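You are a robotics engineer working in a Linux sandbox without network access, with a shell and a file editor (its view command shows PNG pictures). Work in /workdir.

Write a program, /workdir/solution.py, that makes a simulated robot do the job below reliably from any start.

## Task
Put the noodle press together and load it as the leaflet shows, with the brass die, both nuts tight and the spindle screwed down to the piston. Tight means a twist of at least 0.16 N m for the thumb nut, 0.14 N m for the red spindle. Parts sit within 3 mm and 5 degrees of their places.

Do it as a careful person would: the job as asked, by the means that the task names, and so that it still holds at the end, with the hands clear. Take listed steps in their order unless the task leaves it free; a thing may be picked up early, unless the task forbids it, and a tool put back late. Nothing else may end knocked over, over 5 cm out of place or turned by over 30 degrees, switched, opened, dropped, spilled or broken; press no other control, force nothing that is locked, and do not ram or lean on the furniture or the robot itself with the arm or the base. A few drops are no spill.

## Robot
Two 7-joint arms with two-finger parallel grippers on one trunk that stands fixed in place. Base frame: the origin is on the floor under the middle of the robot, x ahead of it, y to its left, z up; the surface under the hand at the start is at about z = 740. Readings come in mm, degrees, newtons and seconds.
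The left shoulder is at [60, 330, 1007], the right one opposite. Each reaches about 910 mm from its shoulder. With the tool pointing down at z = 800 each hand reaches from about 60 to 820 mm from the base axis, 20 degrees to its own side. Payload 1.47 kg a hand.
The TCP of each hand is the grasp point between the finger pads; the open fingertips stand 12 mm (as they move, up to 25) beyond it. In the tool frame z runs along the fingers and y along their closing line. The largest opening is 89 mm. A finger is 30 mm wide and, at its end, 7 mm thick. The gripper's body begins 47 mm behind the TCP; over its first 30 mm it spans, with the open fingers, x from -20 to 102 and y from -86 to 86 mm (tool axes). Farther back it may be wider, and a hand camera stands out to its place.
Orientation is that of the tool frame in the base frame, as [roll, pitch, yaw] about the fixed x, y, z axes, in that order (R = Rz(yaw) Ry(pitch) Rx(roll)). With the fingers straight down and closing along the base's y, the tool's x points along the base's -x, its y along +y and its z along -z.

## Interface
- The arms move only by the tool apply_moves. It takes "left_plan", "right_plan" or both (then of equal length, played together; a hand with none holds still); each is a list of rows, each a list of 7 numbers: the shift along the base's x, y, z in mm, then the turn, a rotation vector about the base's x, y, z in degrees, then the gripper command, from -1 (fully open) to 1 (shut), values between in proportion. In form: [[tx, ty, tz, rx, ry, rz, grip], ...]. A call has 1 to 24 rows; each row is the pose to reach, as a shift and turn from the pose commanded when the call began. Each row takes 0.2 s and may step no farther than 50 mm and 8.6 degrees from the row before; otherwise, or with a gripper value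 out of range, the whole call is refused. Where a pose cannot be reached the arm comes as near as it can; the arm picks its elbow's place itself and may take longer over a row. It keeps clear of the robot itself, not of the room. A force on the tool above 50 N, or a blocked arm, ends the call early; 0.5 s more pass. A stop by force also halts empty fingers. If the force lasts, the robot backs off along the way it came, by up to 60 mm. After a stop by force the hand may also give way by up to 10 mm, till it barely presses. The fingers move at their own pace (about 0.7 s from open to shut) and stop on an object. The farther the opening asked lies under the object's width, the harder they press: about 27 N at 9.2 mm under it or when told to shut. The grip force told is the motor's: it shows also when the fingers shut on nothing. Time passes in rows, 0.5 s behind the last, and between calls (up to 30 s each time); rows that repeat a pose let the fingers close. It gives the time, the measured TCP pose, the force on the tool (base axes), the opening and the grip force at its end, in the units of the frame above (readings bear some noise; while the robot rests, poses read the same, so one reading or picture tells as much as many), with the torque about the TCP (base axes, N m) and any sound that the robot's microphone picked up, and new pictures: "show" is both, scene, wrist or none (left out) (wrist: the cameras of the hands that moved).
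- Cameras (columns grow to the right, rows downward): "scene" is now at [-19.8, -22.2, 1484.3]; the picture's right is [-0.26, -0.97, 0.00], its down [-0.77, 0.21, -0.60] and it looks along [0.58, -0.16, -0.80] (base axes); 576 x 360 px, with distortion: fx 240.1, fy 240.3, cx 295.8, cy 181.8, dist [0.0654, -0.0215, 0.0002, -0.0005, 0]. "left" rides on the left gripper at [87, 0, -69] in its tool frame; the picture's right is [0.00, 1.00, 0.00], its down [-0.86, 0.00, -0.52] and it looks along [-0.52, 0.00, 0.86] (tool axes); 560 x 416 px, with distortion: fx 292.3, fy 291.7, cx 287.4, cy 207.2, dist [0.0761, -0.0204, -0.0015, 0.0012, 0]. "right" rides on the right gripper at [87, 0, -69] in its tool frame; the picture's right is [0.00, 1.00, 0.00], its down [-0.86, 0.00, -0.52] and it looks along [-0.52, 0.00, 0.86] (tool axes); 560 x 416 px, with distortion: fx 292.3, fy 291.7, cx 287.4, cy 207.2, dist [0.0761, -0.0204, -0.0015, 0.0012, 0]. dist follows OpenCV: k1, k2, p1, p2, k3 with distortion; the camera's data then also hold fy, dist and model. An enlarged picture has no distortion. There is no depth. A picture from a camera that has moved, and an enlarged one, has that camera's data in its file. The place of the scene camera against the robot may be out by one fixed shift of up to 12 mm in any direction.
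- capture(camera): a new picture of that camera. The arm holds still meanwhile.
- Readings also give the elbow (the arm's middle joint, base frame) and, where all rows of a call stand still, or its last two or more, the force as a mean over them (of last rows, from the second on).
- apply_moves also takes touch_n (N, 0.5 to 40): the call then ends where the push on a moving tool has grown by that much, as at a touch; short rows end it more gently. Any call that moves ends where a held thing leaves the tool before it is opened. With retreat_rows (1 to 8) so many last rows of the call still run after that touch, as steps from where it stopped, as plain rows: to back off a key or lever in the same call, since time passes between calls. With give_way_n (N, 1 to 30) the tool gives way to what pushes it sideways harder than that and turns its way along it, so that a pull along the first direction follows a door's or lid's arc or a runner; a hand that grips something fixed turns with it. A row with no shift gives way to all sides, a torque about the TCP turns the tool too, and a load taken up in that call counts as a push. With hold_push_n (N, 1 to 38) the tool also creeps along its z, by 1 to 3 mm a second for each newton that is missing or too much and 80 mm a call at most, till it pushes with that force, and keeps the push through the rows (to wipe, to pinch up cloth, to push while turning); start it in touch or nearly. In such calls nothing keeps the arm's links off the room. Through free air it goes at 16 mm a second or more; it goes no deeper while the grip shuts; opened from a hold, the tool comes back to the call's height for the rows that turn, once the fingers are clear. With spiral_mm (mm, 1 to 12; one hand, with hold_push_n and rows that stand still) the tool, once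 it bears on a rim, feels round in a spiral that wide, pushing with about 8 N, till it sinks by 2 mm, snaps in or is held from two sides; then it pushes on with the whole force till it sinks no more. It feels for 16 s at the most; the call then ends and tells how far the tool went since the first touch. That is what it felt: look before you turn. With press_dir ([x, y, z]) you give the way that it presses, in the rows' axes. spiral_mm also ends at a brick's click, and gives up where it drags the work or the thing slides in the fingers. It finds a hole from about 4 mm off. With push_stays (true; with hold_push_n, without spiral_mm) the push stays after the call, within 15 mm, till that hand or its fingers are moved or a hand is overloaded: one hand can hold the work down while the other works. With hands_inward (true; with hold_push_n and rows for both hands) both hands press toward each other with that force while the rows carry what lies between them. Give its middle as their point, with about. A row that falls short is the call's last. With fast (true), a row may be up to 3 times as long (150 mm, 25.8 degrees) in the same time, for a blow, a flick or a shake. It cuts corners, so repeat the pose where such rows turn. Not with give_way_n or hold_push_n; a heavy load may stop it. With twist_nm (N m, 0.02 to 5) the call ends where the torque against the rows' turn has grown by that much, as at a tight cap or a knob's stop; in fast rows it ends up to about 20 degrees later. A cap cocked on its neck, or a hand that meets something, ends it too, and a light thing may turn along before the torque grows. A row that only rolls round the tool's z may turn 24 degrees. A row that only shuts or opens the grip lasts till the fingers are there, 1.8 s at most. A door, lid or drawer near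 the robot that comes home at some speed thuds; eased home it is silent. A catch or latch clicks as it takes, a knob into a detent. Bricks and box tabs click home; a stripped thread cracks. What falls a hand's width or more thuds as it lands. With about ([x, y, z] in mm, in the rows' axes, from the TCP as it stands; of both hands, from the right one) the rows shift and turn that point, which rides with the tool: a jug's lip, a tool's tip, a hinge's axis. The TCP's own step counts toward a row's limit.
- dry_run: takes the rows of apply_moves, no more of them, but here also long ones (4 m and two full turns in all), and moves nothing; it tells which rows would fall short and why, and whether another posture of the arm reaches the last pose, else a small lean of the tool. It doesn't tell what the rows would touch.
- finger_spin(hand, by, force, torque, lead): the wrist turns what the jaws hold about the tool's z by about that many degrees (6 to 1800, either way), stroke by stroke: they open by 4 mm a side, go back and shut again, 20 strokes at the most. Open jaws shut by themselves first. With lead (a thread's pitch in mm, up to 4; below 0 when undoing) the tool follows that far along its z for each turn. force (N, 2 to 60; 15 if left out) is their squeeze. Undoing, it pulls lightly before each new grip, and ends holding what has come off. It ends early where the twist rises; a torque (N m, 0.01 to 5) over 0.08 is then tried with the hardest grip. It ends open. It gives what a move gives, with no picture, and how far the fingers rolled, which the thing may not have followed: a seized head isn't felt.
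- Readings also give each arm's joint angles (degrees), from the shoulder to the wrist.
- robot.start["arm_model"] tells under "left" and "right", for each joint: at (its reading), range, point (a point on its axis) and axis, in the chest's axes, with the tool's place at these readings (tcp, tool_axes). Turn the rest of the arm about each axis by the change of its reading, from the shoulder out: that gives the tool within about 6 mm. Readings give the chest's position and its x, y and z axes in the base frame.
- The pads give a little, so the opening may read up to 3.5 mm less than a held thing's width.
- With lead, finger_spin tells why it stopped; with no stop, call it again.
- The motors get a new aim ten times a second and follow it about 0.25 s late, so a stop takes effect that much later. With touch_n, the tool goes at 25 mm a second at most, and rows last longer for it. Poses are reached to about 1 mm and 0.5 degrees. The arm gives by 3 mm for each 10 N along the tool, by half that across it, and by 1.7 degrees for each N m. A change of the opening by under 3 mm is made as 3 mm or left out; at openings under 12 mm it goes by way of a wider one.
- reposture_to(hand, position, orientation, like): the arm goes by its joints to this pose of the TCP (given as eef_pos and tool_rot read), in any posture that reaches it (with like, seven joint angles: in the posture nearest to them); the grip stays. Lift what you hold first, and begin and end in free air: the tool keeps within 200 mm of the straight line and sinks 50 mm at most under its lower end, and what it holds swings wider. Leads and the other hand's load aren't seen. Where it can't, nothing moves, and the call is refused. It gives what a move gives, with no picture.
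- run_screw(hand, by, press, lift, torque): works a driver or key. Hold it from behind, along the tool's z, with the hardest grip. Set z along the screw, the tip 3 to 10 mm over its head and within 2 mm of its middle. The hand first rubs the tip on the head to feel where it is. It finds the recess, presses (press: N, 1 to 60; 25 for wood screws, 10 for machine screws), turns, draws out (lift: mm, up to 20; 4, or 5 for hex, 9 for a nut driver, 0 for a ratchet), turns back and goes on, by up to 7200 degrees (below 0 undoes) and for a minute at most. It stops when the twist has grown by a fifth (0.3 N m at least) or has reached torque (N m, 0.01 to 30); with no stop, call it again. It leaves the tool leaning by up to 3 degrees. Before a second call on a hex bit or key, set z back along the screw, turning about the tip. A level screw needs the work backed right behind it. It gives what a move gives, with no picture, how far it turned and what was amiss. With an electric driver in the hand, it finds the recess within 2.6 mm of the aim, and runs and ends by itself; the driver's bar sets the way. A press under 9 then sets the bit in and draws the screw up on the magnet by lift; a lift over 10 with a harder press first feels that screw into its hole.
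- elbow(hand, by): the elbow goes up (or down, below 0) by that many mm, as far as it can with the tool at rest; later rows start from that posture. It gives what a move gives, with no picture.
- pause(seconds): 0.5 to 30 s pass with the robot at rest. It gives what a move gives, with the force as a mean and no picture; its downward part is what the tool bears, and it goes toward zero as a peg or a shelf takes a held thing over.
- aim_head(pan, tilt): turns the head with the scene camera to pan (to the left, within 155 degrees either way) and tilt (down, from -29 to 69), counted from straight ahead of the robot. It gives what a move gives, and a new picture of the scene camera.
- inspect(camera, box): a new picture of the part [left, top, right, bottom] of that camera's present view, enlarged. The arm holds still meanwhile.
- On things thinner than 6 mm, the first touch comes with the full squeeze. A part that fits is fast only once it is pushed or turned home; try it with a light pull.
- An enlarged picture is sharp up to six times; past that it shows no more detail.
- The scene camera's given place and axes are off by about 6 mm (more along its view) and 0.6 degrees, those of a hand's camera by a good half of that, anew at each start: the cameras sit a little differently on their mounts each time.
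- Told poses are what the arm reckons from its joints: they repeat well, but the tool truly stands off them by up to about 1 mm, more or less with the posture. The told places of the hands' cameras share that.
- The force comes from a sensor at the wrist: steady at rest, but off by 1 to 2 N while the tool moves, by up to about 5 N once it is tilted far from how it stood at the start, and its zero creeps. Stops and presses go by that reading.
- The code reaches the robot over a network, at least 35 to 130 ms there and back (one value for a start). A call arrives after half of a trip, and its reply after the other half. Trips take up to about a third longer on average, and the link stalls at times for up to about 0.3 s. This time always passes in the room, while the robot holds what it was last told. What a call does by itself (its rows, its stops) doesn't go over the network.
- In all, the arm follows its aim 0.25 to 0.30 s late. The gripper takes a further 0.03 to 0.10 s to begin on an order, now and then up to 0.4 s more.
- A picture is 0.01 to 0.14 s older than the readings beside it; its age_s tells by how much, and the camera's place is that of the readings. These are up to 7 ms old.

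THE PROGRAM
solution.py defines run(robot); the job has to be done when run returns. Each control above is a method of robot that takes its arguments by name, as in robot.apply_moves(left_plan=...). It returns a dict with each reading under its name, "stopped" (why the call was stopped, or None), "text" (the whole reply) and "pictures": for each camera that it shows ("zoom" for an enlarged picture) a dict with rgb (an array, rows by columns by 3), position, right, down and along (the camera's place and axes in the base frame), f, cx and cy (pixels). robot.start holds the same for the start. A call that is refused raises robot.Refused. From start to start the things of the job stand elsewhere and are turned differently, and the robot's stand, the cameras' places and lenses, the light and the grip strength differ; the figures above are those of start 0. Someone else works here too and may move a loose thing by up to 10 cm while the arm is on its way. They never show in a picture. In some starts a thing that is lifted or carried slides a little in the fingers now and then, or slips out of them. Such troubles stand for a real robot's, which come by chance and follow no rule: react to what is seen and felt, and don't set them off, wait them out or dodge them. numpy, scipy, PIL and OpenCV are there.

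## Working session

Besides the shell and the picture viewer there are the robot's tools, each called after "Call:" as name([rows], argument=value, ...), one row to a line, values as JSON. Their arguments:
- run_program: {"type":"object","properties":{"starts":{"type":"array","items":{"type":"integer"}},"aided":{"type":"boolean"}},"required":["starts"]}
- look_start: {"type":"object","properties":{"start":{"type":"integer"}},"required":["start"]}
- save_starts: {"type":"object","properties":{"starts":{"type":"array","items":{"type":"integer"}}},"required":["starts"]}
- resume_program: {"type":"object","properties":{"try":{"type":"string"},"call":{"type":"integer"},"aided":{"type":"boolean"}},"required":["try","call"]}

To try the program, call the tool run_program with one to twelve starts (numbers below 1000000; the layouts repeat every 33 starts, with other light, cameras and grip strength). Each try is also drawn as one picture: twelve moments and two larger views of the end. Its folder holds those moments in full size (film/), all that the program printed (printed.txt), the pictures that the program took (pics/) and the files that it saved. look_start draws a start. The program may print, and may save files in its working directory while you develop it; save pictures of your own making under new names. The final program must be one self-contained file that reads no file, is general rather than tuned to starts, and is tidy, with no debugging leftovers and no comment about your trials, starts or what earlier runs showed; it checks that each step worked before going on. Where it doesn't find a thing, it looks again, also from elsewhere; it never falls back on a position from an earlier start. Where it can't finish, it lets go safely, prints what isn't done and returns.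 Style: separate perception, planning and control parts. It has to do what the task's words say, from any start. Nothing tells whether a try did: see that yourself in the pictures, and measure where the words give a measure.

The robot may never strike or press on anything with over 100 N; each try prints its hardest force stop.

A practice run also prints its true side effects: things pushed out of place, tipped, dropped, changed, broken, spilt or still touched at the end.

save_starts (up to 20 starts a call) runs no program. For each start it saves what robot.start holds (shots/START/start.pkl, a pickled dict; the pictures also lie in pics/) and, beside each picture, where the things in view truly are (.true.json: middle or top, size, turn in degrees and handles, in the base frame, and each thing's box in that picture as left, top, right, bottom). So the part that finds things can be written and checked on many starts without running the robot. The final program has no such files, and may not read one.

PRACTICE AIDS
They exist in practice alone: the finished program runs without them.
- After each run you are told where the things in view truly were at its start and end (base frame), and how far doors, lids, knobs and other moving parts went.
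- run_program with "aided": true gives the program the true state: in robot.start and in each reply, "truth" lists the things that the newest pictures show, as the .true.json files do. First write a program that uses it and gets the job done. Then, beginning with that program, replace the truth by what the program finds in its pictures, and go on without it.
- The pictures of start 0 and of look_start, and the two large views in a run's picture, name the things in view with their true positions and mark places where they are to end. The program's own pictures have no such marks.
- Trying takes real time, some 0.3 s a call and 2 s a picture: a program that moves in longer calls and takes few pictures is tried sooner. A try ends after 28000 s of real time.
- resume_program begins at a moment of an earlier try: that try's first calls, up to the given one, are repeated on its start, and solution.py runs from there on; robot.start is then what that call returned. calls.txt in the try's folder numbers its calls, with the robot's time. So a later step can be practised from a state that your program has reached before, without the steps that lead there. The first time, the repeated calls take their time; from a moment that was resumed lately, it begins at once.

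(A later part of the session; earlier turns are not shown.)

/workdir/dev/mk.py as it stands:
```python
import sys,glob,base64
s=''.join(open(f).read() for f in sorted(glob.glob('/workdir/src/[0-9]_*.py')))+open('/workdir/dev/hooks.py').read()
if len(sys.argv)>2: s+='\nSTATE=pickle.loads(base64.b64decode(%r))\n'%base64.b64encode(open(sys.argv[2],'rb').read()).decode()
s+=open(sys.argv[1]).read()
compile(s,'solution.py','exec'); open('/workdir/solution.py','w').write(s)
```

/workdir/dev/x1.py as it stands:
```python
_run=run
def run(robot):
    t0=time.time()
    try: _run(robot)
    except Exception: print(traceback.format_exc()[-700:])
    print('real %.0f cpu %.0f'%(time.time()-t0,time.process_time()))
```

```bash
cd /workdir && cat src/0_head.py src/1_geometry.py
```

```text
"""Puts the rice noodle press together and loads it, in the order of its leaflet.

The file has five parts:
  geometry    frames, and models of the parts, the gripper and the room
  perception  finds the parts in pictures by laying their models over the edges seen
  planning    postures, clearances, grasps and routes
  control     arm motions, guarded descents, gripping and screwing
  the job     the leaflet's steps, each with its check and its remedies

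Lengths are in mm, angles in degrees, poses are 4 x 4 matrices in the base frame.
"""
import collections
import contextlib
import functools
import itertools
import math

import cv2
import numpy as np
from numpy.lib.stride_tricks import sliding_window_view
from scipy.spatial.distance import cdist
from scipy.spatial.transform import Rotation


class Trouble(Exception):
    """A step didn't work; the text says what was seen or felt. If it is final, another try won't help."""

    def __init__(self, text, final=False):
        super().__init__(text)
        self.final = final


# ======================================================================================
# Geometry
# ======================================================================================

TABLE_Z = 740.0
X, Y, Z = np.eye(3)


def unit(v):
    v = np.asarray(v, float)
    return v / np.maximum(np.linalg.norm(v, axis=-1, keepdims=True), 1e-12)


def length(v):
    return float(np.linalg.norm(v))


def dot(a, b):
    return (a * b).sum(-1)


def wrap(degrees):
    return (degrees + 180.0) % 360.0 - 180.0


def bearing(v):
    return math.degrees(math.atan2(v[1], v[0]))


def angle_between(a, b):
    return math.degrees(math.acos(np.clip(unit(a) @ unit(b), -1.0, 1.0)))


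def rotation(vector):
    """The matrix of a rotation vector given in degrees."""
    return cv2.Rodrigues(np.radians(np.asarray(vector, float)))[0]


def rotation_vector(matrix):
    return Rotation.from_matrix(matrix).as_rotvec(degrees=True)


def pose(place=(0, 0, 0), axes=None):
    frame = np.eye(4)
    frame[:3, 3] = place
    if axes is not None:
        frame[:3, :3] = axes
    return frame


def turn(vector):
    return pose(axes=rotation(vector))


def inverse(frame):
    return pose(-frame[:3, :3].T @ frame[:3, 3], frame[:3, :3].T)


def carry(frame, points):
    """Points given in a frame, or in each of an array of frames, in the parent's axes."""
    turned = np.asarray(points, float) @ np.swapaxes(frame[..., :3, :3], -1, -2)
    return turned + (frame[:3, 3] if frame.ndim == 2 else frame[..., None, :3, 3])


def shifted(frame, shift):
    return pose(shift) @ frame


def backed(tool, way):
    """A tool's pose after it has drawn back along its own axis."""
    return tool @ pose(Z * -way)


def turned_about(frame, point, vector):
    """The frame after a turn about a point, both given in the parent's axes."""
    return pose(point) @ turn(vector) @ pose(-np.asarray(point, float)) @ frame


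def swing(start, end):
    """The shortest rotation vector that takes one direction to another."""
    return unit(np.cross(start, end)) * angle_between(start, end)


def lean(frame):
    return angle_between(frame[:3, 2], Z)


def circle(radius, centre=(0.0, 0.0), count=72):
    angles = np.linspace(0, 2 * np.pi, count, endpoint=False)
    return np.stack([np.cos(angles), np.sin(angles)], 1) * np.reshape(radius, (-1, 1)) + centre


def rounded_box(half_x, half_y, radius):
    corners = []
    for quarter, signs in enumerate([(1, 1), (-1, 1), (-1, -1), (1, -1)]):
        angles = np.radians(90 * quarter + np.linspace(0, 90, 6))
        centre = np.multiply(signs, (half_x - radius, half_y - radius))
        corners.append(centre + radius * np.stack([np.cos(angles), np.sin(angles)], 1))
    return np.vstack(corners)


class Section:
    """Tabulated signed distance to a flat figure."""

    def __init__(self, outline, holes=(), step=0.25):
        outline = np.asarray(outline, float)
        self.step = step
        self.low, self.high = outline.min(0) - 25.0, outline.max(0) + 25.0
        size = np.ceil((self.high - self.low) / step).astype(int) + 1
        mask = np.zeros(size[::-1], np.uint8)
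        for figure, value in [(outline, 1)] + [(hole, 0) for hole in holes]:
            cv2.fillPoly(mask, [np.round((figure - self.low) / step * 16).astype(np.int32)], value, shift=4)
        outside, inside = (cv2.distanceTransform(m, cv2.DIST_L2, 5) for m in (1 - mask, mask))
        self.table = (outside - inside) * step

    def distance(self, u, v):
        near_u, near_v = np.clip(u, self.low[0], self.high[0]), np.clip(v, self.low[1], self.high[1])
        inner = self.table[((near_v - self.low[1]) / self.step + 0.5).astype(int),
                           ((near_u - self.low[0]) / self.step + 0.5).astype(int)]
        return inner + 0.8 * np.hypot(u - near_u, v - near_v)


def lathed(profile, x=0.0):
    """Distance function of a solid of revolution; its (radius, height) profile starts and ends on the axis."""
    profile = np.asarray(profile, float)
    section = Section(np.vstack([profile, profile[::-1] * (-1, 1)]))
    return lambda p: section.distance(np.hypot(p[..., 0] - x, p[..., 1]), p[..., 2])


def tube(inner, outer, low, high):
    section = Section([(inner, low), (outer, low), (outer, high), (inner, high)])
    return lambda p: section.distance(np.hypot(p[..., 0], p[..., 1]), p[..., 2])


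def slab(outline, low, high, holes=(), step=0.25):
    section = Section(outline, holes, step)

    def distance(p):
        side = section.distance(p[..., 0], p[..., 1])
        face = np.maximum(low - p[..., 2], p[..., 2] - high)
        return np.hypot(np.maximum(side, 0), np.maximum(face, 0)) + np.minimum(np.maximum(side, face), 0)
    return distance


def block(low, high):
    middle, half = np.add(low, high) / 2, np.abs(np.subtract(high, low)) / 2

    def distance(p):
        beyond = np.abs(p - middle) - half
        return np.linalg.norm(np.maximum(beyond, 0), axis=-1) + np.minimum(beyond.max(-1), 0)
    return distance


def loop(outline, height, weight=1.0, spacing=2.5):
    """A closed level edge, as rows of point, tangent and the weight it has in a fit."""
    closed = np.vstack([outline, outline[:1]])
    run = np.concatenate([[0], np.cumsum(np.linalg.norm(np.diff(closed, axis=0), axis=1))])
    at = np.linspace(0, run[-1], max(20, int(run[-1] / spacing)), endpoint=False)

    def point(s):
        return np.stack([np.interp(s % run[-1], run, closed[:, 0]), np.interp(s % run[-1], run, closed[:, 1]),
                         np.full(len(s), float(height))], 1)
    return np.hstack([point(at), unit(point(at + 0.4) - point(at - 0.4)), np.full((len(at), 1), weight)])


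def ring(radius, height, weight=1.0, x=0.0):
    return loop(circle(radius, (x, 0.0), 180), height, weight)


def patch(outline, height):
    return np.hstack([outline, np.full((len(outline), 1), float(height))])


class Shape:
    """A rigid thing in its own frame: z is up and its foot is at z = 0 when it stands as in the press.

    edges: its sharp edges; shafts: (x, radius, low, high, weight) of upright cylinders, which show an outline;
    spots: points on its faces that show its colour; period: the turn about z after which it looks the same;
    tilts: the turns about its x axis with which it may rest on the table, the usual one first.
    """

    def __init__(self, name, solids, edges, shafts=(), spots=(), colour=None, period=0, tilts=(0,)):
        self.name, self.solids, self.shafts, self.colour = name, solids, shafts, colour
        self.period, self.tilts = period, tilts
        self.edges = np.vstack(edges)
        self.spots = np.vstack(spots)
        hoops = [patch(circle(radius, (x, 0), 12), z) for x, radius, low, high, _ in shafts
                 for z in np.linspace(low, high, 2 + int((high - low) / 12))]
        self.skin = np.vstack([self.edges[::2, :3]] + hoops)
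        self.height = self.skin[:, 2].max()
        self.middle = np.array([0.0, 0.0, self.height / 2])
        self.radius = np.linalg.norm(self.skin - self.middle, axis=1).max()
        self._contours = {}

    def resting(self, tilt, yaw=0.0, place=(0.0, 0.0), roll=0.0):
        """Its frame when it rests on the table with its middle over a place."""
        frame = pose(axes=rotation(Z * yaw) @ rotation(X * tilt) @ rotation(Z * roll))
        height = TABLE_Z - (carry(frame, self.skin)[:, 2].min() if tilt else 0.0)
        return shifted(frame, np.append(np.subtract(place, carry(frame, self.middle)[:2]), height))

    def yaws(self, tilt, step):
        """The turns about the vertical in which it looks different."""
        span = 360 if tilt % 180 else self.period
        return np.linspace(0, span, max(1, round(span / step)), endpoint=False)

    def distance(self, points):
        return np.min([solid(points) for solid in self.solids], axis=0)

    def contour(self, eye):
        """All edges and outlines for an eye at this place, hidden ones included."""
        rows = [self.edges]
        for x, radius, low, high, weight in self.shafts:
            heights = np.arange(low + 1.0, high - 0.5, 2.5)
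            towards = eye[:2] - (x, 0.0)
            spread = math.acos(min(1.0, radius / max(length(towards), 1e-6)))
            for side in (-spread, spread):
                angle = math.atan2(towards[1], towards[0]) + side
                rows.append([(x + radius * math.cos(angle), radius * math.sin(angle), z, 0, 0, 1, weight)
                             for z in heights])
        return np.vstack(rows)

    def seen_from(self, direction):
        """The visible contour and colour spots for a far eye, kept per direction."""
        key = tuple(np.round(unit(direction) * 5))
        if key not in self._contours:
            eye = self.middle + 8 * max(self.radius, 100) * unit(key)
            contour = self.contour(eye)
            self._contours[key] = (contour[in_sight(contour[:, :3], eye, self.distance)],
                                   self.spots[in_sight(self.spots, eye, self.distance)])
        return self._contours[key]


def in_sight(points, eye, distance):
    """Which points an eye sees past the solids of a distance function."""
    rays = unit(eye - points)
    far = np.minimum(np.linalg.norm(eye - points, axis=1) - 20.0, 320.0)
    run, free = np.full(len(points), 0.8), np.ones(len(points), bool)
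    live = np.arange(len(points))
    for count in range(60):
        gap = distance(points[live] + rays[live] * run[live, None])
        free[live[gap < -0.45]] = False
        run[live] += np.maximum(gap, 0.7 + 0.04 * count)
        live = live[free[live] & (run[live] < far[live])]
        if not len(live):
            break
    return free


class Thing:
    """A shape at a pose."""

    def __init__(self, shape, frame, score=0.0):
        self.shape, self.frame, self.score = shape, frame, score

    @property
    def centre(self):
        return carry(self.frame, self.shape.middle)

    @property
    def skin(self):
        return carry(self.frame, self.shape.skin)

    @property
    def lies_on_table(self):
        return self.skin[:, 2].min() < TABLE_Z + 8.0

    def distance(self, points):
        return self.shape.distance((points - self.frame[:3, 3]) @ self.frame[:3, :3])


def move_together(things, frame):
    """Moves the first of some things to a frame, and the others with it."""
    motion = frame @ np.linalg.inv(things[0].frame)
    motion = pose(motion[:3, 3], rotation(rotation_vector(motion[:3, :3])))
    for thing in things:
        thing.frame = motion @ thing.frame


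POST_X, POST_TOP = 80.0, 215.0


def model_stand():
    base = rounded_box(110, 60, 6)
    post = [(0, 20), (9, 20), (9, 76), (6, 76), (6, 186), (5, 188), (4, 188), (4, 213.7), (3, POST_TOP), (0, POST_TOP)]
    edges = [loop(base, 27.5, 0.6), loop(base, 0.3, 0.15), ring(28.7, 26.4, 0.4)]
    solids, shafts = [slab(base, 0, 24), slab(base, 24, 28, [circle(28)])], []
    for x in (-POST_X, POST_X):
        solids.append(lathed(post, x))
        edges += [ring(9, 76, 0.5, x), ring(6, 186.6, 1.5, x), ring(4, 213.9, 1.0, x), ring(3, POST_TOP, 1.0, x)]
        shafts += [(x, 9, 34, 76, 0.5), (x, 6, 78, 186, 0.7), (x, 4, 190, 213, 2.0)]
    spots = patch(np.array(list(itertools.product((-100, -55, 55, 100), (-45, -22, 22, 45)))), 28)
    return Shape("stand", solids, edges, shafts, [spots], "grey", 180)


def model_dish():
    profile = [(0, 0), (27, 0), (27, 6), (38, 15), (44, 26), (45.4, 37), (44, 37.4), (42, 37.4), (40.5, 27), (35, 17), (24, 9), (0, 8)]
    edges = [ring(45.3, 37.3), ring(42.1, 37.6, 0.5), ring(44.3, 26, 0.1), ring(38, 15, 0.05), ring(27, 0, 0.1)]
    return Shape("dish", [lathed(profile)], edges, (), [patch(circle(r, count=8), z) for r, z in ((12, 9), (24, 10), (35, 18))],
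                 "cream", tilts=(0, 180))


def model_cradle():
    half = np.array([(97.7, -12), (97.7, 12), (96.4, 16), (92.8, 18.4), (25, 37.6), (-25, 37.6), (-92.8, 18.4), (-96.4, 16)])
    outline = np.vstack([half, -half])
    holes = [circle(23.5)] + [circle(6.6, (x, 0)) for x in (-POST_X, POST_X)]
    edges = [loop(outline, 16, 0.6), loop(outline, 0, 0.3), ring(23.8, 15.2), ring(23.7, 0.3, 0.4)]
    edges += [ring(6.5, 15.5, 1.5, x) for x in (-POST_X, POST_X)]
    spots = patch(np.array(list(itertools.product((-60, -40, 40, 60), (-15, 0, 15)))), 16)
    return Shape("cradle", [slab(outline, 0, 16, holes)], edges, (), [spots], "wood", 180)


def model_die(name, colour):
    profile = [(0, 0), (22.9, 0), (22.9, 8), (28.5, 8), (28.5, 19.1), (27.6, 20), (26.2, 20), (24.6, 18), (24.6, 12), (0, 12)]
    edges = [ring(28.5, 19.1), ring(26, 19.8, 0.6), ring(24.6, 18, 0.6), ring(24.7, 12.3, 0.4), ring(28.5, 8, 0.4), ring(22.9, 0, 0.2)]
    spots = [patch(circle(r, count=8), z) for r, z in ((9, 12), (20, 12), (27.5, 20), (14, 0))]
    return Shape(name, [lathed(profile)], edges, [(0, 28.5, 8, 20, 0.4)], spots, colour, tilts=(0, 180))


def model_barrel():
    edges = [ring(24, 69.5, 0.5), ring(21.9, 69.4), ring(24, 0.3, 0.4), ring(21.7, 0.3, 0.3)]
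    spots = [patch(circle(22.8, count=12), z) for z in (0, 70)]
    return Shape("barrel", [tube(21.6, 24, 0, 70)], edges, [(0, 24, 0, 70, 0.4)], spots, "steel", tilts=(0, 90))


def model_dough(squash=1.0):
    """The dough; a grip narrows it along y."""
    profile = [(0, 0), (17.5, 0), (19.7, 2.5), (19.7, 50.5), (17.5, 53), (0, 53)]
    solid = lathed(profile)
    edges = [loop(circle(18.9) * (1, squash), z) for z in (1, 51.8)]
    spots = [patch(circle(10, count=6), z) for z in (0, 53)] + [patch(circle(19.5, count=8), z) for z in (18, 38)]
    return Shape("dough", [lambda p: solid(p / (1, squash, 1))], edges, [(0, 19.7 * squash, 3, 50, 1.0)], spots, "cream", tilts=(0, 90))


def model_piston():
    profile = [(0, 0), (19.5, 0), (20.8, 1.5), (20.8, 15.3), (19.5, 17), (9, 17), (9, 34), (0, 34)]
    edges = [ring(20.2, 16.2), ring(20.6, 1.2, 0.7), ring(8.9, 33.2)]
    spots = [patch(circle(15, count=8), z) for z in (0, 17)] + [patch(circle(4, count=3), 34)]
    return Shape("piston", [lathed(profile)], edges, [(0, 20.8, 1, 16, 1.0), (0, 9, 17, 33, 0.4)], spots, "black", tilts=(0, 90, 180))


def model_bar():
    outline = rounded_box(96, 14, 4)
    holes = [circle(7.3)] + [circle(4.8, (x, 0)) for x in (-POST_X, POST_X)]
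    edges = [loop(outline, 13.7, 0.7), loop(outline, 0, 0.2), ring(11.9, 16.3), ring(8.1, 17, 0.6), ring(7.2, 16.2, 0.4)]
    edges += [ring(radius, z, 1.5, x) for radius, z in ((4.5, 13.2), (5.3, 14)) for x in (-POST_X, POST_X)]
    spots = [np.array([(x, y, z) for x in (-62, -45, -28, 28, 45, 62)])
             for y, z in ((-7, 14), (7, 14), (0, 0), (-14, 7), (14, 7))]
    return Shape("cross bar", [slab(outline, 0, 14, holes), tube(7.3, 12, 10, 16.6)], edges, (), spots, "steel", 180,
                 (0, 90, 180))


def model_nut():
    section = Section([(4.1, 0), (9, 0), (9, 7), (15, 7), (15, 16), (14, 17), (4.1, 17)])
    edges = [ring(14.05, 16.9), ring(14.9, 16, 0.3), ring(4.85, 16.9, 1.5), ring(15, 7.2, 0.4), ring(9, 0, 0.5), ring(4.8, 0, 1.0)]
    spots = [patch(circle(9.5, count=8), 17), patch(circle(12, count=8), 7), patch(circle(15, count=8), 12)]
    return Shape("thumb nut", [lambda p: section.distance(np.hypot(p[..., 0], p[..., 1]), p[..., 2])], edges,
                 [(0, 15, 7, 16, 0.5)], spots, "brass", tilts=(0, 180, 90))


SHAFT, KNOB_TOP = 48.0, 65.0


def model_spindle():
    lobes = 1 + 0.065 * np.cos(6 * np.linspace(0, 2 * np.pi, 144, endpoint=False))
    knob, top = circle(22.1 * lobes, count=144), circle(19.7 * lobes, count=144)
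    edges = [loop(knob, KNOB_TOP - 3, 0.5), loop(knob, SHAFT + 0.5), loop(top, KNOB_TOP, 0.8), ring(4.5, 0.3, 3.0)]
    solids = [slab(knob, SHAFT, KNOB_TOP - 3), slab(top, SHAFT, KNOB_TOP), lathed([(0, 0), (4.5, 0), (6.9, 3), (6.9, 50), (0, 50)])]
    spots = [patch(circle(14, count=6), z) for z in (SHAFT, KNOB_TOP)] + [patch(knob[::12], 55)]
    return Shape("spindle", solids, edges, [(0, 6.9, 3, SHAFT, 1.0)], spots, "red", 60, (71, 180))


def model_rest():
    outline = rounded_box(28, 28, 3)
    return Shape("spindle rest", [slab(outline, 0, 30)], [loop(outline, 30), loop(outline, 0, 0.5), ring(8, 30)], (),
                 [patch(circle(18, count=8), 30)], "pine", 90)


def model_board():
    return Shape("dough board", [lathed([(0, 0), (38, 0), (38, 5), (0, 5)])], [ring(38, 5)], (),
                 [patch(circle(r, count=8), 5) for r in (14, 29)], "pine")


def model_leaflet():
    """The leaflet on its easel; it faces -x and its lower edge runs along y."""
    face = pose((0, 0, 1), rotation(Y * -64))
    edges = loop(rounded_box(148.5, 210, 0.5) + (148.5, 0), 0, spacing=8)
    edges = np.hstack([carry(face, edges[:, :3]), edges[:, 3:6] @ face[:3, :3].T, edges[:, 6:]])
    spots = [carry(face, [(u, v, 0) for u in (4, 293) for v in np.linspace(-200, 200, 9)]),
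             carry(face, [(u, v, 0) for u in np.linspace(20, 280, 6) for v in (-206, 206)])]
    easel = Section([(0, 0), (180, 0), (180, 266), (135, 266)], step=1.0)
    return Shape("leaflet", [lambda p: np.maximum(easel.distance(p[..., 0], p[..., 2]), np.abs(p[..., 1]) - 210)],
                 [edges], (), spots, "paper", 360)


TABLE_DEPTH = 700.0


def model_table():
    """The right end of the table top; x runs to the back and y to the left.

    Its solids are the walls behind and beside it and the things of the next work place.
    """
    front, right = -TABLE_DEPTH / 2, -500.0
    edges = loop(np.array([(front, right), (-front, right), (-front, 500), (front, 500)]), 0, spacing=12)
    edges = edges[edges[:, 1] < 499]
    edges[edges[:, 0] < front + 1, 2] = -25
    spots = [(x, y, 0) for x in (front + 20, -front - 25) for y in np.linspace(right + 25, 450, 10)]
    spots += [(x, right + 25, 0) for x in np.linspace(-270, 270, 7)]
    solids = [lambda p: np.minimum(-front - p[..., 0], p[..., 1] - right) + 5, block((front, 740, -50), (-front, 1500, 110))]
    return Shape("table", solids, [edges], (), [np.array(spots)], "teak", 360)


LEAFLET, TABLE = model_leaflet(), model_table()
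STAND, DISH, CRADLE, BARREL, DOUGH = model_stand(), model_dish(), model_cradle(), model_barrel(), model_dough()
DIE, STEEL_DIE = model_die("brass die", "brass"), model_die("steel die", "steel")
PISTON, BAR, NUT, SPINDLE, REST, BOARD = model_piston(), model_bar(), model_nut(), model_spindle(), model_rest(), model_board()

# The gripper, in the tool frame.
FULL_OPENING = 89.0
CAMERA_AT = pose((87, 0, -69), np.array([[0, 1, 0], [-0.8555, 0, -0.5179], [-0.5179, 0, 0.8555]]).T)


def fingertip(opening):
    """How far the fingertips stand beyond the TCP; the linkage swings them forward as they close."""
    return math.sqrt(55.0 ** 2 - (opening / 2 - 9.0) ** 2) - 30.0


def finger_blocks(opening):
    half, tip = opening / 2, fingertip(opening)
    blocks = []
    for side in (-1, 1):
        blocks += [((-15.5, side * half, tip - 38), (15.5, side * (half + 6), tip)),
                   ((-10, side * (half + 6), tip - 50), (10, side * (half + 12.5), tip - 7.5)),
                   ((-15, side * half, tip - 70), (15, side * (half + 20), tip - 38))]
    return blocks


def grip_depth(load, opening):
    """How far in from the pads' borders a thing in the tool frame still bears on them."""
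    across, back = (grid.ravel() for grid in np.mgrid[-15:15.1:1.5, 0:30:1.0])
    gaps = [load.distance(np.stack([across, np.full(len(back), side * (opening / 2 - 1)), fingertip(opening) - back], 1)) for side in (-1, 1)]
    return max(np.minimum(15 - np.abs(across), back)[gap < max(gap.min(), 0) + 1.0].max() for gap in gaps)


def fingers_at(tool, opening):
    """Distance function of the two fingers."""
    solids, back = [block(low, high) for low, high in finger_blocks(opening)], inverse(tool)
    return lambda points: np.min([solid(carry(back, points)) for solid in solids], axis=0)
```

```bash
cd /workdir && python3 dev/mk.py dev/x1.py && cat src/2_perception.py
```

```text
# ======================================================================================
# Perception
# ======================================================================================

class View:
    """A picture without distortion, and the pose of its camera (x right, y down, z along the view)."""

    def __init__(self, rgb, camera, f, cx, cy):
        self.rgb, self.camera, self.f, self.centre = rgb, camera, f, np.array([cx, cy], float)
        self.tones = np.log(rgb.astype(np.float32) + 6.0)
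        self._slopes = self._hues = None

    @classmethod
    def of(cls, picture):
        axes = Rotation.from_matrix(np.stack([picture[k] for k in ("right", "down", "along")], 1)).as_matrix()
        return cls(np.asarray(picture["rgb"]), pose(picture["position"], axes), picture["f"], picture["cx"], picture["cy"])

    @classmethod
    def joined(cls, tiles):
        """One view from enlarged tiles that were taken from the same place."""
        f = tiles[0].f
        corners = np.array([[-t.centre * f / t.f, (t.rgb.shape[1::-1] - t.centre) * f / t.f] for t in tiles])
        centre, size = -corners[:, 0].min(0), np.ceil(corners[:, 1].max(0) - corners[:, 0].min(0)).astype(int)
        total, weight = np.zeros((size[1], size[0], 3), np.float32), np.zeros((size[1], size[0]), np.float32)
        for tile in tiles:
            scale = f / tile.f
            affine = np.hstack([np.eye(2) * scale, (centre - tile.centre * scale)[:, None]])
            inside = np.pad(np.ones(np.subtract(tile.rgb.shape[:2], 2), np.uint8), 1)
            share = cv2.warpAffine(np.minimum(cv2.distanceTransform(inside, cv2.DIST_L1, 3), 8), affine, tuple(size)) + 1e-6
            total += share[..., None] * cv2.warpAffine(tile.rgb, affine, tuple(size), borderMode=cv2.BORDER_REPLICATE)
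            weight += share
        return cls((total / weight[..., None]).astype(np.uint8), tiles[0].camera, f, *centre)

    @property
    def eye(self):
        return self.camera[:3, 3]

    def pixels(self, seen):
        """Pixels of points given in the camera's frame."""
        return self.centre + self.f * seen[..., :2] / np.maximum(seen[..., 2:], 1.0)

    def project(self, points):
        return self.pixels(carry(inverse(self.camera), points))

    def holds(self, pixels, border=3.0):
        return ((pixels > border) & (pixels < np.subtract(self.rgb.shape[1::-1], border + 1))).all(-1)

    def on_plane(self, pixels, height):
        rays = np.concatenate([(pixels - self.centre) / self.f, np.ones(pixels.shape[:-1] + (1,))], -1) @ self.camera[:3, :3].T
        return self.eye + rays * (height - self.eye[2]) / np.minimum(rays[..., 2:], -1e-3)

    def slopes(self):
        """Gradients of the tones along columns and rows, and the size that counts as a clear edge."""
        if self._slopes is None:
            smooth = cv2.GaussianBlur(self.tones, (0, 0), 1.0)
            du, dv = (cv2.Sobel(smooth, cv2.CV_32F, *order, ksize=3, scale=0.125) for order in ((1, 0), (0, 1)))
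            grain = np.median(np.sqrt((du[::3, ::3] ** 2 + dv[::3, ::3] ** 2).sum(-1)))
            self._slopes = du, dv, 0.015 + 1.5 * grain
        return self._slopes

    def edge_field(self, blur):
        """The directions of the edges as doubled angles, spread over some pixels; a clear edge has a size near 1."""
        du, dv, clear = self.slopes()
        uu, vv, uv = ((a * b).sum(-1) for a, b in ((du, du), (dv, dv), (du, dv)))
        edges = cv2.GaussianBlur(np.dstack([uu - vv, 2 * uv]) / (uu + vv + (1.3 * clear) ** 2)[..., None], (0, 0), blur)
        edges *= 0.8 * math.hypot(blur, 1.0)
        return (edges / np.maximum(np.linalg.norm(edges, axis=-1, keepdims=True), 1.0)).astype(np.float32)

    def hues(self):
        """Redness, blueness and brightness against those of the table's wood, which cancels the light's colour."""
        if self._hues is None:
            red, green, blue = cv2.split(cv2.GaussianBlur(self.tones, (0, 0), 1.0))
            hues = np.dstack([red - green, blue - green, (red + green + blue) / 3])
            some = hues[::4, ::4].reshape(-1, 3)
            wood = some[(np.abs(some[:, 0] - 0.42) < 0.2) & (np.abs(some[:, 1] + 0.5) < 0.22)]
            self._hues = hues - (np.median(wood, axis=0) if len(wood) > 50 else np.float32((0.42, -0.5, 4.3)))
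        return self._hues


def sample(image, pixels):
    flat = pixels.reshape(len(pixels), -1, 2).astype(np.float32)
    values = cv2.remap(image, flat[..., 0], flat[..., 1], cv2.INTER_LINEAR, borderMode=cv2.BORDER_REPLICATE)
    return values.reshape(pixels.shape[:-1] + image.shape[2:])


def doubled(along):
    """What View.edge_field holds on edges that run in these directions."""
    return np.stack([along[..., 1] ** 2 - along[..., 0] ** 2, -2 * along[..., 0] * along[..., 1]], -1)


def thinned(contour, count):
    """So many points of a contour, each standing for the same weight."""
    run = np.cumsum(contour[:, 6])
    return contour[np.searchsorted(run, (np.arange(count) + 0.5) * run[-1] / count)]


# --- fitting a model to the edges of pictures ----------------------------------------------

class EdgeSearch:
    """The edges of a picture that lie across the visible contour of a shape, within a reach in mm."""

    def __init__(self, view, shape, seen_pose, reach, hidden_by=None):
        self.view = view
        eye = inverse(seen_pose)[:3, 3]
        contour = shape.contour(eye)
        contour = contour[view.holds(view.pixels(carry(seen_pose, contour[:, :3])))]
        in_base = view.camera @ seen_pose

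        def distance(points):
            own = shape.distance(points)
            return own if hidden_by is None else np.minimum(own, hidden_by(carry(in_base, points)) - 0.2)
        contour = contour[in_sight(contour[:, :3], eye, distance)] if len(contour) else contour
        self.points, self.weights = contour[:, :3], contour[:, 6]
        if len(contour):
            self._measure(contour, seen_pose, reach)

    def _measure(self, contour, seen_pose, reach):
        view, seen = self.view, carry(seen_pose, self.points)
        self.start = view.pixels(seen)
        along = unit(view.pixels(carry(seen_pose, self.points + 0.1 * contour[:, 3:6])) - self.start)
        self.across = along[:, ::-1] * (1, -1)
        self.pixel = seen[:, 2] / view.f
        half = int(np.clip(reach / np.median(self.pixel), 7, 90))
        steps = np.arange(-half, half + 1.0)
        grid = (self.start[:, None, None] + steps[None, :, None, None] * self.across[:, None, None]
                + np.array([-2.0, 0.0, 2.0])[None, None, :, None] * along[:, None, None])
        du, dv, clear = view.slopes()
        du, dv = sample(du, grid).mean(2), sample(dv, grid).mean(2)
        cross, lengthwise = (np.linalg.norm(du * d[:, None, :1] + dv * d[:, None, 1:], axis=-1) for d in (self.across, along))
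        before, here, after = cross[:, :-2], cross[:, 1:-1], cross[:, 2:]
        aligned = here ** 2 / (here ** 2 + 2 * lengthwise[:, 1:-1] ** 2 + 1e-12)
        strength = ((here >= before) & (here > after)) * aligned * here ** 2 / (here ** 2 + clear ** 2)
        fraction = np.clip(0.5 * (before - after) / np.minimum(before - 2 * here + after, -1e-9), -0.5, 0.5)
        strongest = np.argsort(-strength, axis=1)[:, :12]
        self.strength = np.take_along_axis(strength, strongest, 1)
        self.offsets = np.take_along_axis((steps[1:-1] + fraction) * self.pixel[:, None], strongest, 1)

    def displacement(self, seen_pose):
        """How far each contour point has gone across its edge, in mm."""
        return ((self.view.pixels(carry(seen_pose, self.points)) - self.start) * self.across).sum(1) * self.pixel


class Evidence:
    """The edges near the contours of some shapes, and how those contours move with the numbers that are sought."""

    def __init__(self, sightings, poses_of, numbers, spread, reach):
        self.origin, self.spread = numbers, spread
        searches = [EdgeSearch(view, shape, seen, reach, hidden_by) for (view, shape, hidden_by), seen in zip(sightings, poses_of(numbers))]
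        self.enough = sum(len(search.points) for search in searches) >= 12
        if self.enough:
            self.slope = np.stack([np.concatenate([search.displacement(seen) for search, seen in zip(searches, poses_of(numbers + nudge))
                                                   if len(search.points)]) for nudge in 0.05 * np.eye(len(numbers))], 1) / 0.05
            self.strength, self.offsets, self.pixel, self.weights = (
                np.concatenate([getattr(search, name) for search in searches if len(search.points)]).astype(np.float32)
                for name in ("strength", "offsets", "pixel", "weights"))

    def _matches(self, trials, width):
        ways = self.offsets - ((trials - self.origin) @ self.slope.T).astype(np.float32)[..., None]
        squares = np.minimum((ways / np.maximum(np.float32(width), 0.7 * self.pixel)[:, None]) ** 2, 50)
        return ways, self.strength * np.exp(-0.5 * squares)

    def settle(self, trials, widths):
        """Lets rows of numbers slide to where the contours lie on edges, looking less and less far."""
        for width in np.repeat(widths, 4):
            ways, matches = self._matches(trials, width)
            total = matches.sum(-1) + 1e-9
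            weighted = self.slope.T * (self.weights * total / (total + 0.3))[:, None] / (4 * max(width, 0.4) ** 2)
            pull = weighted @ ((matches * ways).sum(-1) / total)[..., None] - (trials / self.spread ** 2)[..., None]
            trials = trials + np.linalg.solve(weighted @ self.slope + np.diag(self.spread ** -2), pull)[..., 0]
        return trials

    def support(self, trials, width=0.45):
        """The share of the contours that lies on edges."""
        return self._matches(trials, width)[1].max(-1) @ self.weights / self.weights.sum()


def fit_edges(sightings, poses_of, spread, reach=7.0, fine=0.3, starts=60):
    """Finds the numbers for which the models lie on the edges seen, and the share of their contours that then does.

    sightings: (view, shape, distance function of what may hide it); poses_of(numbers): each shape's pose in its
    camera's frame; spread: how far from zero each number is expected; reach: how far a contour may be off, in mm.
    """
    spread = np.asarray(spread, float)
    zero = np.zeros(len(spread))
    rough = Evidence(sightings, poses_of, zero, spread, reach)
    if not rough.enough:
        return zero, 0.0

    def doubt(numbers):
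        return 0.004 * ((numbers / spread) ** 2).sum(-1)
    trials = np.random.default_rng(0).normal(size=(starts, len(spread))) * spread * np.linspace(0, 1.4, starts)[:, None]
    trials[::3] = rough.settle(trials[::3], (reach / 3, reach / 5))
    trials = rough.settle(trials, (reach / 8, reach / 14))
    merits, results = rough.support(trials, max(reach / 14, 0.45)) - doubt(trials), [(zero, 0.0)]
    least = merits.max() - 0.08
    while merits.max() > least and len(results) < 4:
        numbers = trials[merits.argmax()]
        merits[np.abs((trials - numbers) @ rough.slope.T).mean(1) < reach / 14] = -1
        for widths in np.geomspace(max(reach / 8, fine), fine, 4).reshape(2, 2):
            near = Evidence(sightings, poses_of, numbers, spread, 3 * widths[0])
            numbers = near.settle(numbers[None], widths)[0] if near.enough else numbers
        results.append((numbers, float(near.support(numbers)) if near.enough else 0.0))
    return max(results, key=lambda result: result[1] - doubt(result[0]))


def fit_thing(views, thing, spread, hidden_by=None, axes=None, riders=(), **effort):
    """Refines a thing's pose; spread: expected shifts along and turns about the given axes (the base's by default).

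    riders: things that sit on it and move with it.
    """
    axes = np.eye(3) if axes is None else axes
    spread = np.asarray(spread, float)
    free, centre = np.flatnonzero(spread), thing.centre
    pairs = list(itertools.product(views, [thing, *riders]))

    def motion_of(numbers):
        change = np.zeros(6)
        change[free] = numbers
        return shifted(turned_about(np.eye(4), centre, axes @ change[3:]), axes @ change[:3])

    def poses_of(numbers):
        motion = motion_of(numbers)
        return [inverse(view.camera) @ motion @ each.frame for view, each in pairs]
    numbers, support = fit_edges([(view, each.shape, hidden_by and hidden_by(each)) for view, each in pairs],
                                 poses_of, spread[free], **effort)
    return Thing(thing.shape, motion_of(numbers) @ thing.frame, support)


def best_fit(views, shape, frames, *arguments, **effort):
    """The best of the fits that start from some frames; the lobes of the spindle's knob are tried in several turns."""
    rolls = (0, 15, 30, 45) if shape is SPINDLE else (0,)
    return max((fit_thing(views, Thing(shape, frame @ turn(Z * roll)), *arguments, **effort) for frame in frames for roll in rolls),
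               key=lambda thing: thing.score)


def slid_guesses(view, held, tool, count):
    """The likeliest frames of a thing that may have slid far between the pads and swung about their closing line."""
    shape, axes = held.shape, tool[:3, :3]
    field = view.edge_field(1.4 * view.f / length(held.centre - view.eye))
    shifts = np.array([(x, 0, z) for x in np.arange(-30, 31, 2.5) for z in np.arange(-15, 56, 2.5)]) @ axes.T
    guesses = []
    for angle in range(-90, 91, 6):
        frame = turned_about(held.frame, carry(tool, Z * 12.0), axes[:, 1] * angle)
        eye = carry(inverse(shifted(frame, 15 * axes[:, 2])), view.eye)
        contour = thinned(shape.contour(eye), 150)
        contour = contour[in_sight(contour[:, :3], eye, shape.distance)]
        pixels, ahead = (view.project(carry(frame, contour[:, :3] + way * contour[:, 3:6]) + shifts[:, None]) for way in (0, 0.5))
        scores = (dot(sample(field, pixels), doubled(unit(ahead - pixels))) * view.holds(pixels)).mean(1)
        guesses.append((scores.max(), shifted(frame, shifts[scores.argmax()])))
    return [frame for _, frame in sorted(guesses, key=lambda guess: -guess[0])[:count]]


def fit_held(view, held, tool, hidden_by):
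    """Refines the pose of a thing between the pads; it stays near the one known unless another fits clearly better."""
    near, far = (best_fit([view], held.shape, frames, (2.5, 0.8, 3, 1.2, 4, 1.2), hidden_by, tool[:3, :3], reach=9.0)
                 for frames in ([held.frame], slid_guesses(view, held, tool, 2)))
    return far if far.score > near.score + 0.1 else near


def calibrate(views, guesses, stand_spread, error_spread, hiders=None):
    """The error of a camera's told pose, and the stand's pose, from views of the stand and guesses of its frame."""
    def error_of(numbers):
        return pose(numbers[3:6], rotation(numbers[6:]))

    def from_guess(guess):
        def frame_of(numbers):
            return shifted(guess @ turn(Z * numbers[2]), (numbers[0], numbers[1], 0))
        numbers, support = fit_edges([(view, STAND, hidden_by) for view, hidden_by in zip(views, hiders or [None] * len(views))],
                                     lambda n: [inverse(view.camera @ error_of(n)) @ frame_of(n) for view in views],
                                     (*stand_spread, *error_spread), 16.0, 0.25, 120)
        return error_of(numbers), Thing(STAND, frame_of(numbers), support)
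    return max(map(from_guess, guesses), key=lambda result: result[1].score)


def hider(things, fingers=None):
    """For any thing, the distance function of all else that may stand before it."""
    def before(target):
        solids = [thing.distance for thing in things if thing is not target and thing.shape is not DISH
                  and length((thing.centre - target.centre)[:2]) < thing.shape.radius + target.shape.radius + 90]
        solids += [fingers] if fingers else []
        return (lambda points: np.min([solid(points) for solid in solids], axis=0)) if solids else None
    return before


# --- searching the table ---------------------------------------------------------------------

# Middle and spread of each colour's hues.
COLOURS = {
    "teak": ((0.0, 0.0, 0.0), (0.09, 0.12, 0.7)),
    "grey": ((-0.35, 0.36, 0.07), (0.08, 0.10, 0.35)),
    "cream": ((-0.32, 0.31, 0.75), (0.09, 0.12, 0.40)),
    "paper": ((-0.32, 0.33, 0.9), (0.09, 0.12, 0.35)),
    "wood": ((0.08, -0.11, 0.15), (0.07, 0.09, 0.35)),
    "pine": ((-0.16, 0.02, 0.5), (0.07, 0.12, 0.40)),
    "brass": ((-0.03, -0.62, -0.2), (0.16, 0.28, 0.60)),
    "steel": ((-0.28, 0.30, 0.2), (0.11, 0.14, 0.55)),
    "black": ((-0.34, 0.42, -0.55), (0.11, 0.13, 0.30)),
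    "red": ((0.82, 0.18, -0.55), (0.28, 0.22, 0.70)),
}


def likeness(hues, colour):
    middle, spread = np.float32(COLOURS[colour])
    return np.exp(-0.5 * (((hues - middle) / spread) ** 2).sum(-1))


def colour_match(view, thing):
    """How well the faces of a thing that are in sight show its colour, from 0 to 1."""
    spots = thing.shape.seen_from(carry(inverse(thing.frame), view.eye) - thing.shape.middle)[1]
    pixels = view.project(carry(thing.frame, spots))
    pixels = pixels[view.holds(pixels)]
    return float(likeness(sample(view.hues(), pixels), thing.shape.colour).mean()) if len(pixels) else 0.0


class Scan:
    """Slides a shape over a rectangle of the table and scores its contour and colour at each place and turn."""

    PATCH = 240.0

    def __init__(self, view, shape, low, high):
        self.view, self.shape = view, shape
        self.cell = cell = float(np.clip(shape.radius / 22, 2.0, 10.0))
        span = np.subtract(high, low)
        self.patches = np.ceil(span / self.PATCH).astype(int)
        self.side = np.ceil(span / self.patches / cell).astype(int)
        self.margin = int(shape.radius / cell) + 3
        self.origin = np.subtract(low, self.margin * cell)
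        pixel = length(np.append(np.add(low, high) / 2, TABLE_Z) - view.eye) / view.f
        blur = max(0.6 * cell / pixel, 0.5)
        self.field = np.dstack([view.edge_field(blur), cv2.GaussianBlur(likeness(view.hues(), shape.colour), (0, 0), blur)])
        self.levels = {}

    def _level(self, level):
        """Edge directions (as doubled angles) and colour on a level plane, cut into all windows of a patch's size."""
        if level not in self.levels:
            view, cell = self.view, self.cell
            plane = np.array([[cell, 0, self.origin[0]], [0, cell, self.origin[1]], [0, 0, TABLE_Z + level * cell], [0, 0, 1]])
            lens = np.array([[view.f, 0, view.centre[0]], [0, view.f, view.centre[1]], [0, 0, 1]])
            size = self.patches * self.side + 2 * self.margin
            flat = cv2.warpPerspective(self.field, lens @ inverse(view.camera)[:3] @ plane, tuple(size),
                                       flags=cv2.INTER_LINEAR | cv2.WARP_INVERSE_MAP)
            self.levels[level] = sliding_window_view(np.ascontiguousarray(flat.transpose(2, 1, 0)), tuple(self.side), (1, 2))
        return self.levels[level]

    def _scores(self, frame, corner, centre):
        """The scores over the patch at a corner cell, for the shape at a frame over the patch's centre."""
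        contour, spots = self.shape.seen_from(carry(inverse(frame), self.view.eye) - self.shape.middle)
        contour = thinned(contour, 48)
        points = carry(frame, np.vstack([contour[:, :3], spots]))
        along = unit(self.view.project(carry(frame, contour[:, :3] + contour[:, 3:6])) - self.view.project(points[:48]))
        weights = np.zeros((len(points), 3), np.float32)
        weights[:48, :2] = doubled(along) / 48
        weights[48:, 2] = 0.6 / max(len(spots), 1)
        levels = np.round((points[:, 2] - TABLE_Z) / self.cell).astype(int)
        flat = self.view.on_plane(self.view.project(points), (TABLE_Z + levels * self.cell)[:, None])
        cells = np.clip(np.round((flat[:, :2] - centre) / self.cell).astype(int), -self.margin, self.margin) + corner
        scores = np.zeros(self.side, np.float32)
        for level in np.unique(levels):
            mine = levels == level
            scores += np.tensordot(weights[mine].T, self._level(level)[:, cells[mine, 0], cells[mine, 1]], 2)
        return scores

    def candidates(self, tilt, count, yaws=None):
        """The best places and turns for the shape resting at a tilt."""
        shape = self.shape
        yaws = shape.yaws(tilt, math.degrees(1.7 * self.cell / shape.radius)) if yaws is None else yaws
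        turns = list(itertools.product(yaws, (0, 20, 40) if shape is SPINDLE and tilt % 180 else (0,)))
        best = np.zeros(self.patches * self.side, np.float32)
        best_turn = np.zeros(best.shape, int)
        for index in itertools.product(*map(range, self.patches)):
            first = np.multiply(index, self.side)
            area = tuple(slice(a, a + n) for a, n in zip(first, self.side))
            centre = self.origin + (first + self.margin + self.side / 2) * self.cell
            if carry(inverse(self.view.camera), np.append(centre, TABLE_Z))[2] > 20:
                scores = np.array([self._scores(shape.resting(tilt, yaw, centre, roll), first + self.margin, centre) for yaw, roll in turns])
                best[area], best_turn[area] = scores.max(0), scores.argmax(0)
        found = []
        for _ in range(count):
            cell = np.array(np.unravel_index(best.argmax(), best.shape))
            place, (yaw, roll) = self.origin + (cell + self.margin) * self.cell, turns[best_turn[tuple(cell)]]
            found.append(Thing(shape, shape.resting(tilt, yaw, place, roll), float(best.max())))
            cv2.circle(best, tuple(map(int, cell[::-1])), int(0.6 * shape.radius / self.cell), 0, -1)
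        return found


def refine(view, guess, others, fingers=None, slack=0.7):
    """Fits a thing that rests on the table or leans on the board; slack is the doubt in the table's height."""
    shape, hidden_by = guess.shape, hider(others, fingers)
    if shape is SPINDLE:
        return best_fit([view], shape, [guess.frame], (4, 4, slack + 0.5, 1.5, 1.5, 4), hidden_by)
    yaw = 4.0 if shape.period or 10 < lean(guess.frame) < 170 else 0.0
    flat = fit_thing([view], guess, (4, 4, slack, 0, 0, yaw), hidden_by)
    if shape is DOUGH or any(other.shape is BOARD and other.distance(guess.skin).min() < 3 for other in others):
        leaning = fit_thing([view], guess, (4, 4, 3, 6, 6, yaw), hidden_by)
        return leaning if leaning.score > flat.score + 0.05 else flat
    return flat


def clashes(thing, others):
    """Whether a thing would take up the room of another."""
    return any(min(other.distance(thing.skin).min(), thing.distance(other.skin).min()) < -3.0
               or other.shape is thing.shape and length(other.centre - thing.centre) < 15
               for other in others if BOARD not in (other.shape, thing.shape) or other.shape is thing.shape)


def search(view, shape, low, high, others, tilts=None, count=3, fingers=None, slack=0.7, least=0.33):
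    """Things of a shape that a picture shows in a rectangle of the table, the surest first."""
    scan, found = Scan(view, shape, low, high), []
    screens = [other for other in others if other.shape is LEAFLET]
    for tilt in tilts or shape.tilts[:1]:
        for guess in scan.candidates(tilt, count):
            if guess.score > 0.45 and all(in_sight(guess.centre[None], view.eye, screen.distance)[0] for screen in screens):
                thing = refine(view, guess, others, fingers, slack)
                thing.colour = colour_match(view, thing)
                thing.rank = guess.score + thing.score + 0.12 * (tilt == shape.tilts[0])
                if thing.score > least and not clashes(thing, others):
                    found.append(thing)
    return sorted(found, key=lambda thing: -thing.rank)


def find_room(view):
    """The table with its walls and the leaflet, in a wide picture of the head camera."""
    table = Scan(view, TABLE, (450, -480), (920, 240)).candidates(0, 1, np.arange(-27, 27.1, 1.5))[0]
    table = fit_thing([view], table, (15, 15, 4, 0, 0, 2), reach=30.0, fine=4.0)
    leaflets = Scan(view, LEAFLET, (520, -400), (1000, 800)).candidates(0, 3, np.arange(-40, 40.1, 3))
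    leaflets = [each for each in leaflets if each.score > 0.85 and carry(inverse(table.frame), each.centre)[1] < 740]
    return table, [fit_thing([view], each, (15, 15, 4, 0, 0, 3), reach=30.0, fine=4.0) for each in leaflets[:1]]


ON_TABLE = [STAND, DISH, CRADLE, DIE, STEEL_DIE, BARREL, DOUGH, PISTON, BAR, NUT, NUT, SPINDLE, REST, BOARD]
WORK_AREA = (220.0, -700.0), (960.0, 720.0)


def find_missing(view, scene):
    """The things on the table that the scene doesn't hold yet; of two that claim one place, the surer gets it."""
    missing = collections.Counter(ON_TABLE) - collections.Counter(thing.shape for thing in scene.things)
    claims = [thing for shape, count in missing.items()
              for thing in search(view, shape, *WORK_AREA, scene.things, count=count + 2, slack=1)]
    found = []
    for thing in sorted(claims, key=lambda thing: -thing.rank):
        if (missing[thing.shape] and thing.rank + thing.colour > 1.7 and thing.colour > 0.15 and scene.on_table(thing.centre[None])
                and not clashes(thing, found)):
            missing[thing.shape] -= 1
            found.append(thing)
            trace("   found", thing.shape.name, thing.centre, round(lean(thing.frame)), thing.score, thing.rank, thing.colour)
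    return found


def suspects(view, shape, area, scene, fingers, count):
    """Places in a rectangle of the table that deserve a closer look for a shape, however it may lie."""
    found = []
    for thing in search(view, shape, *area, scene.things, shape.tilts, 3, fingers, slack=1, least=0.25):
        if scene.on_table(thing.centre[None]) and all(length(other.centre - thing.centre) > 20 for other in found):
            found.append(thing)
    return found[:count]
```

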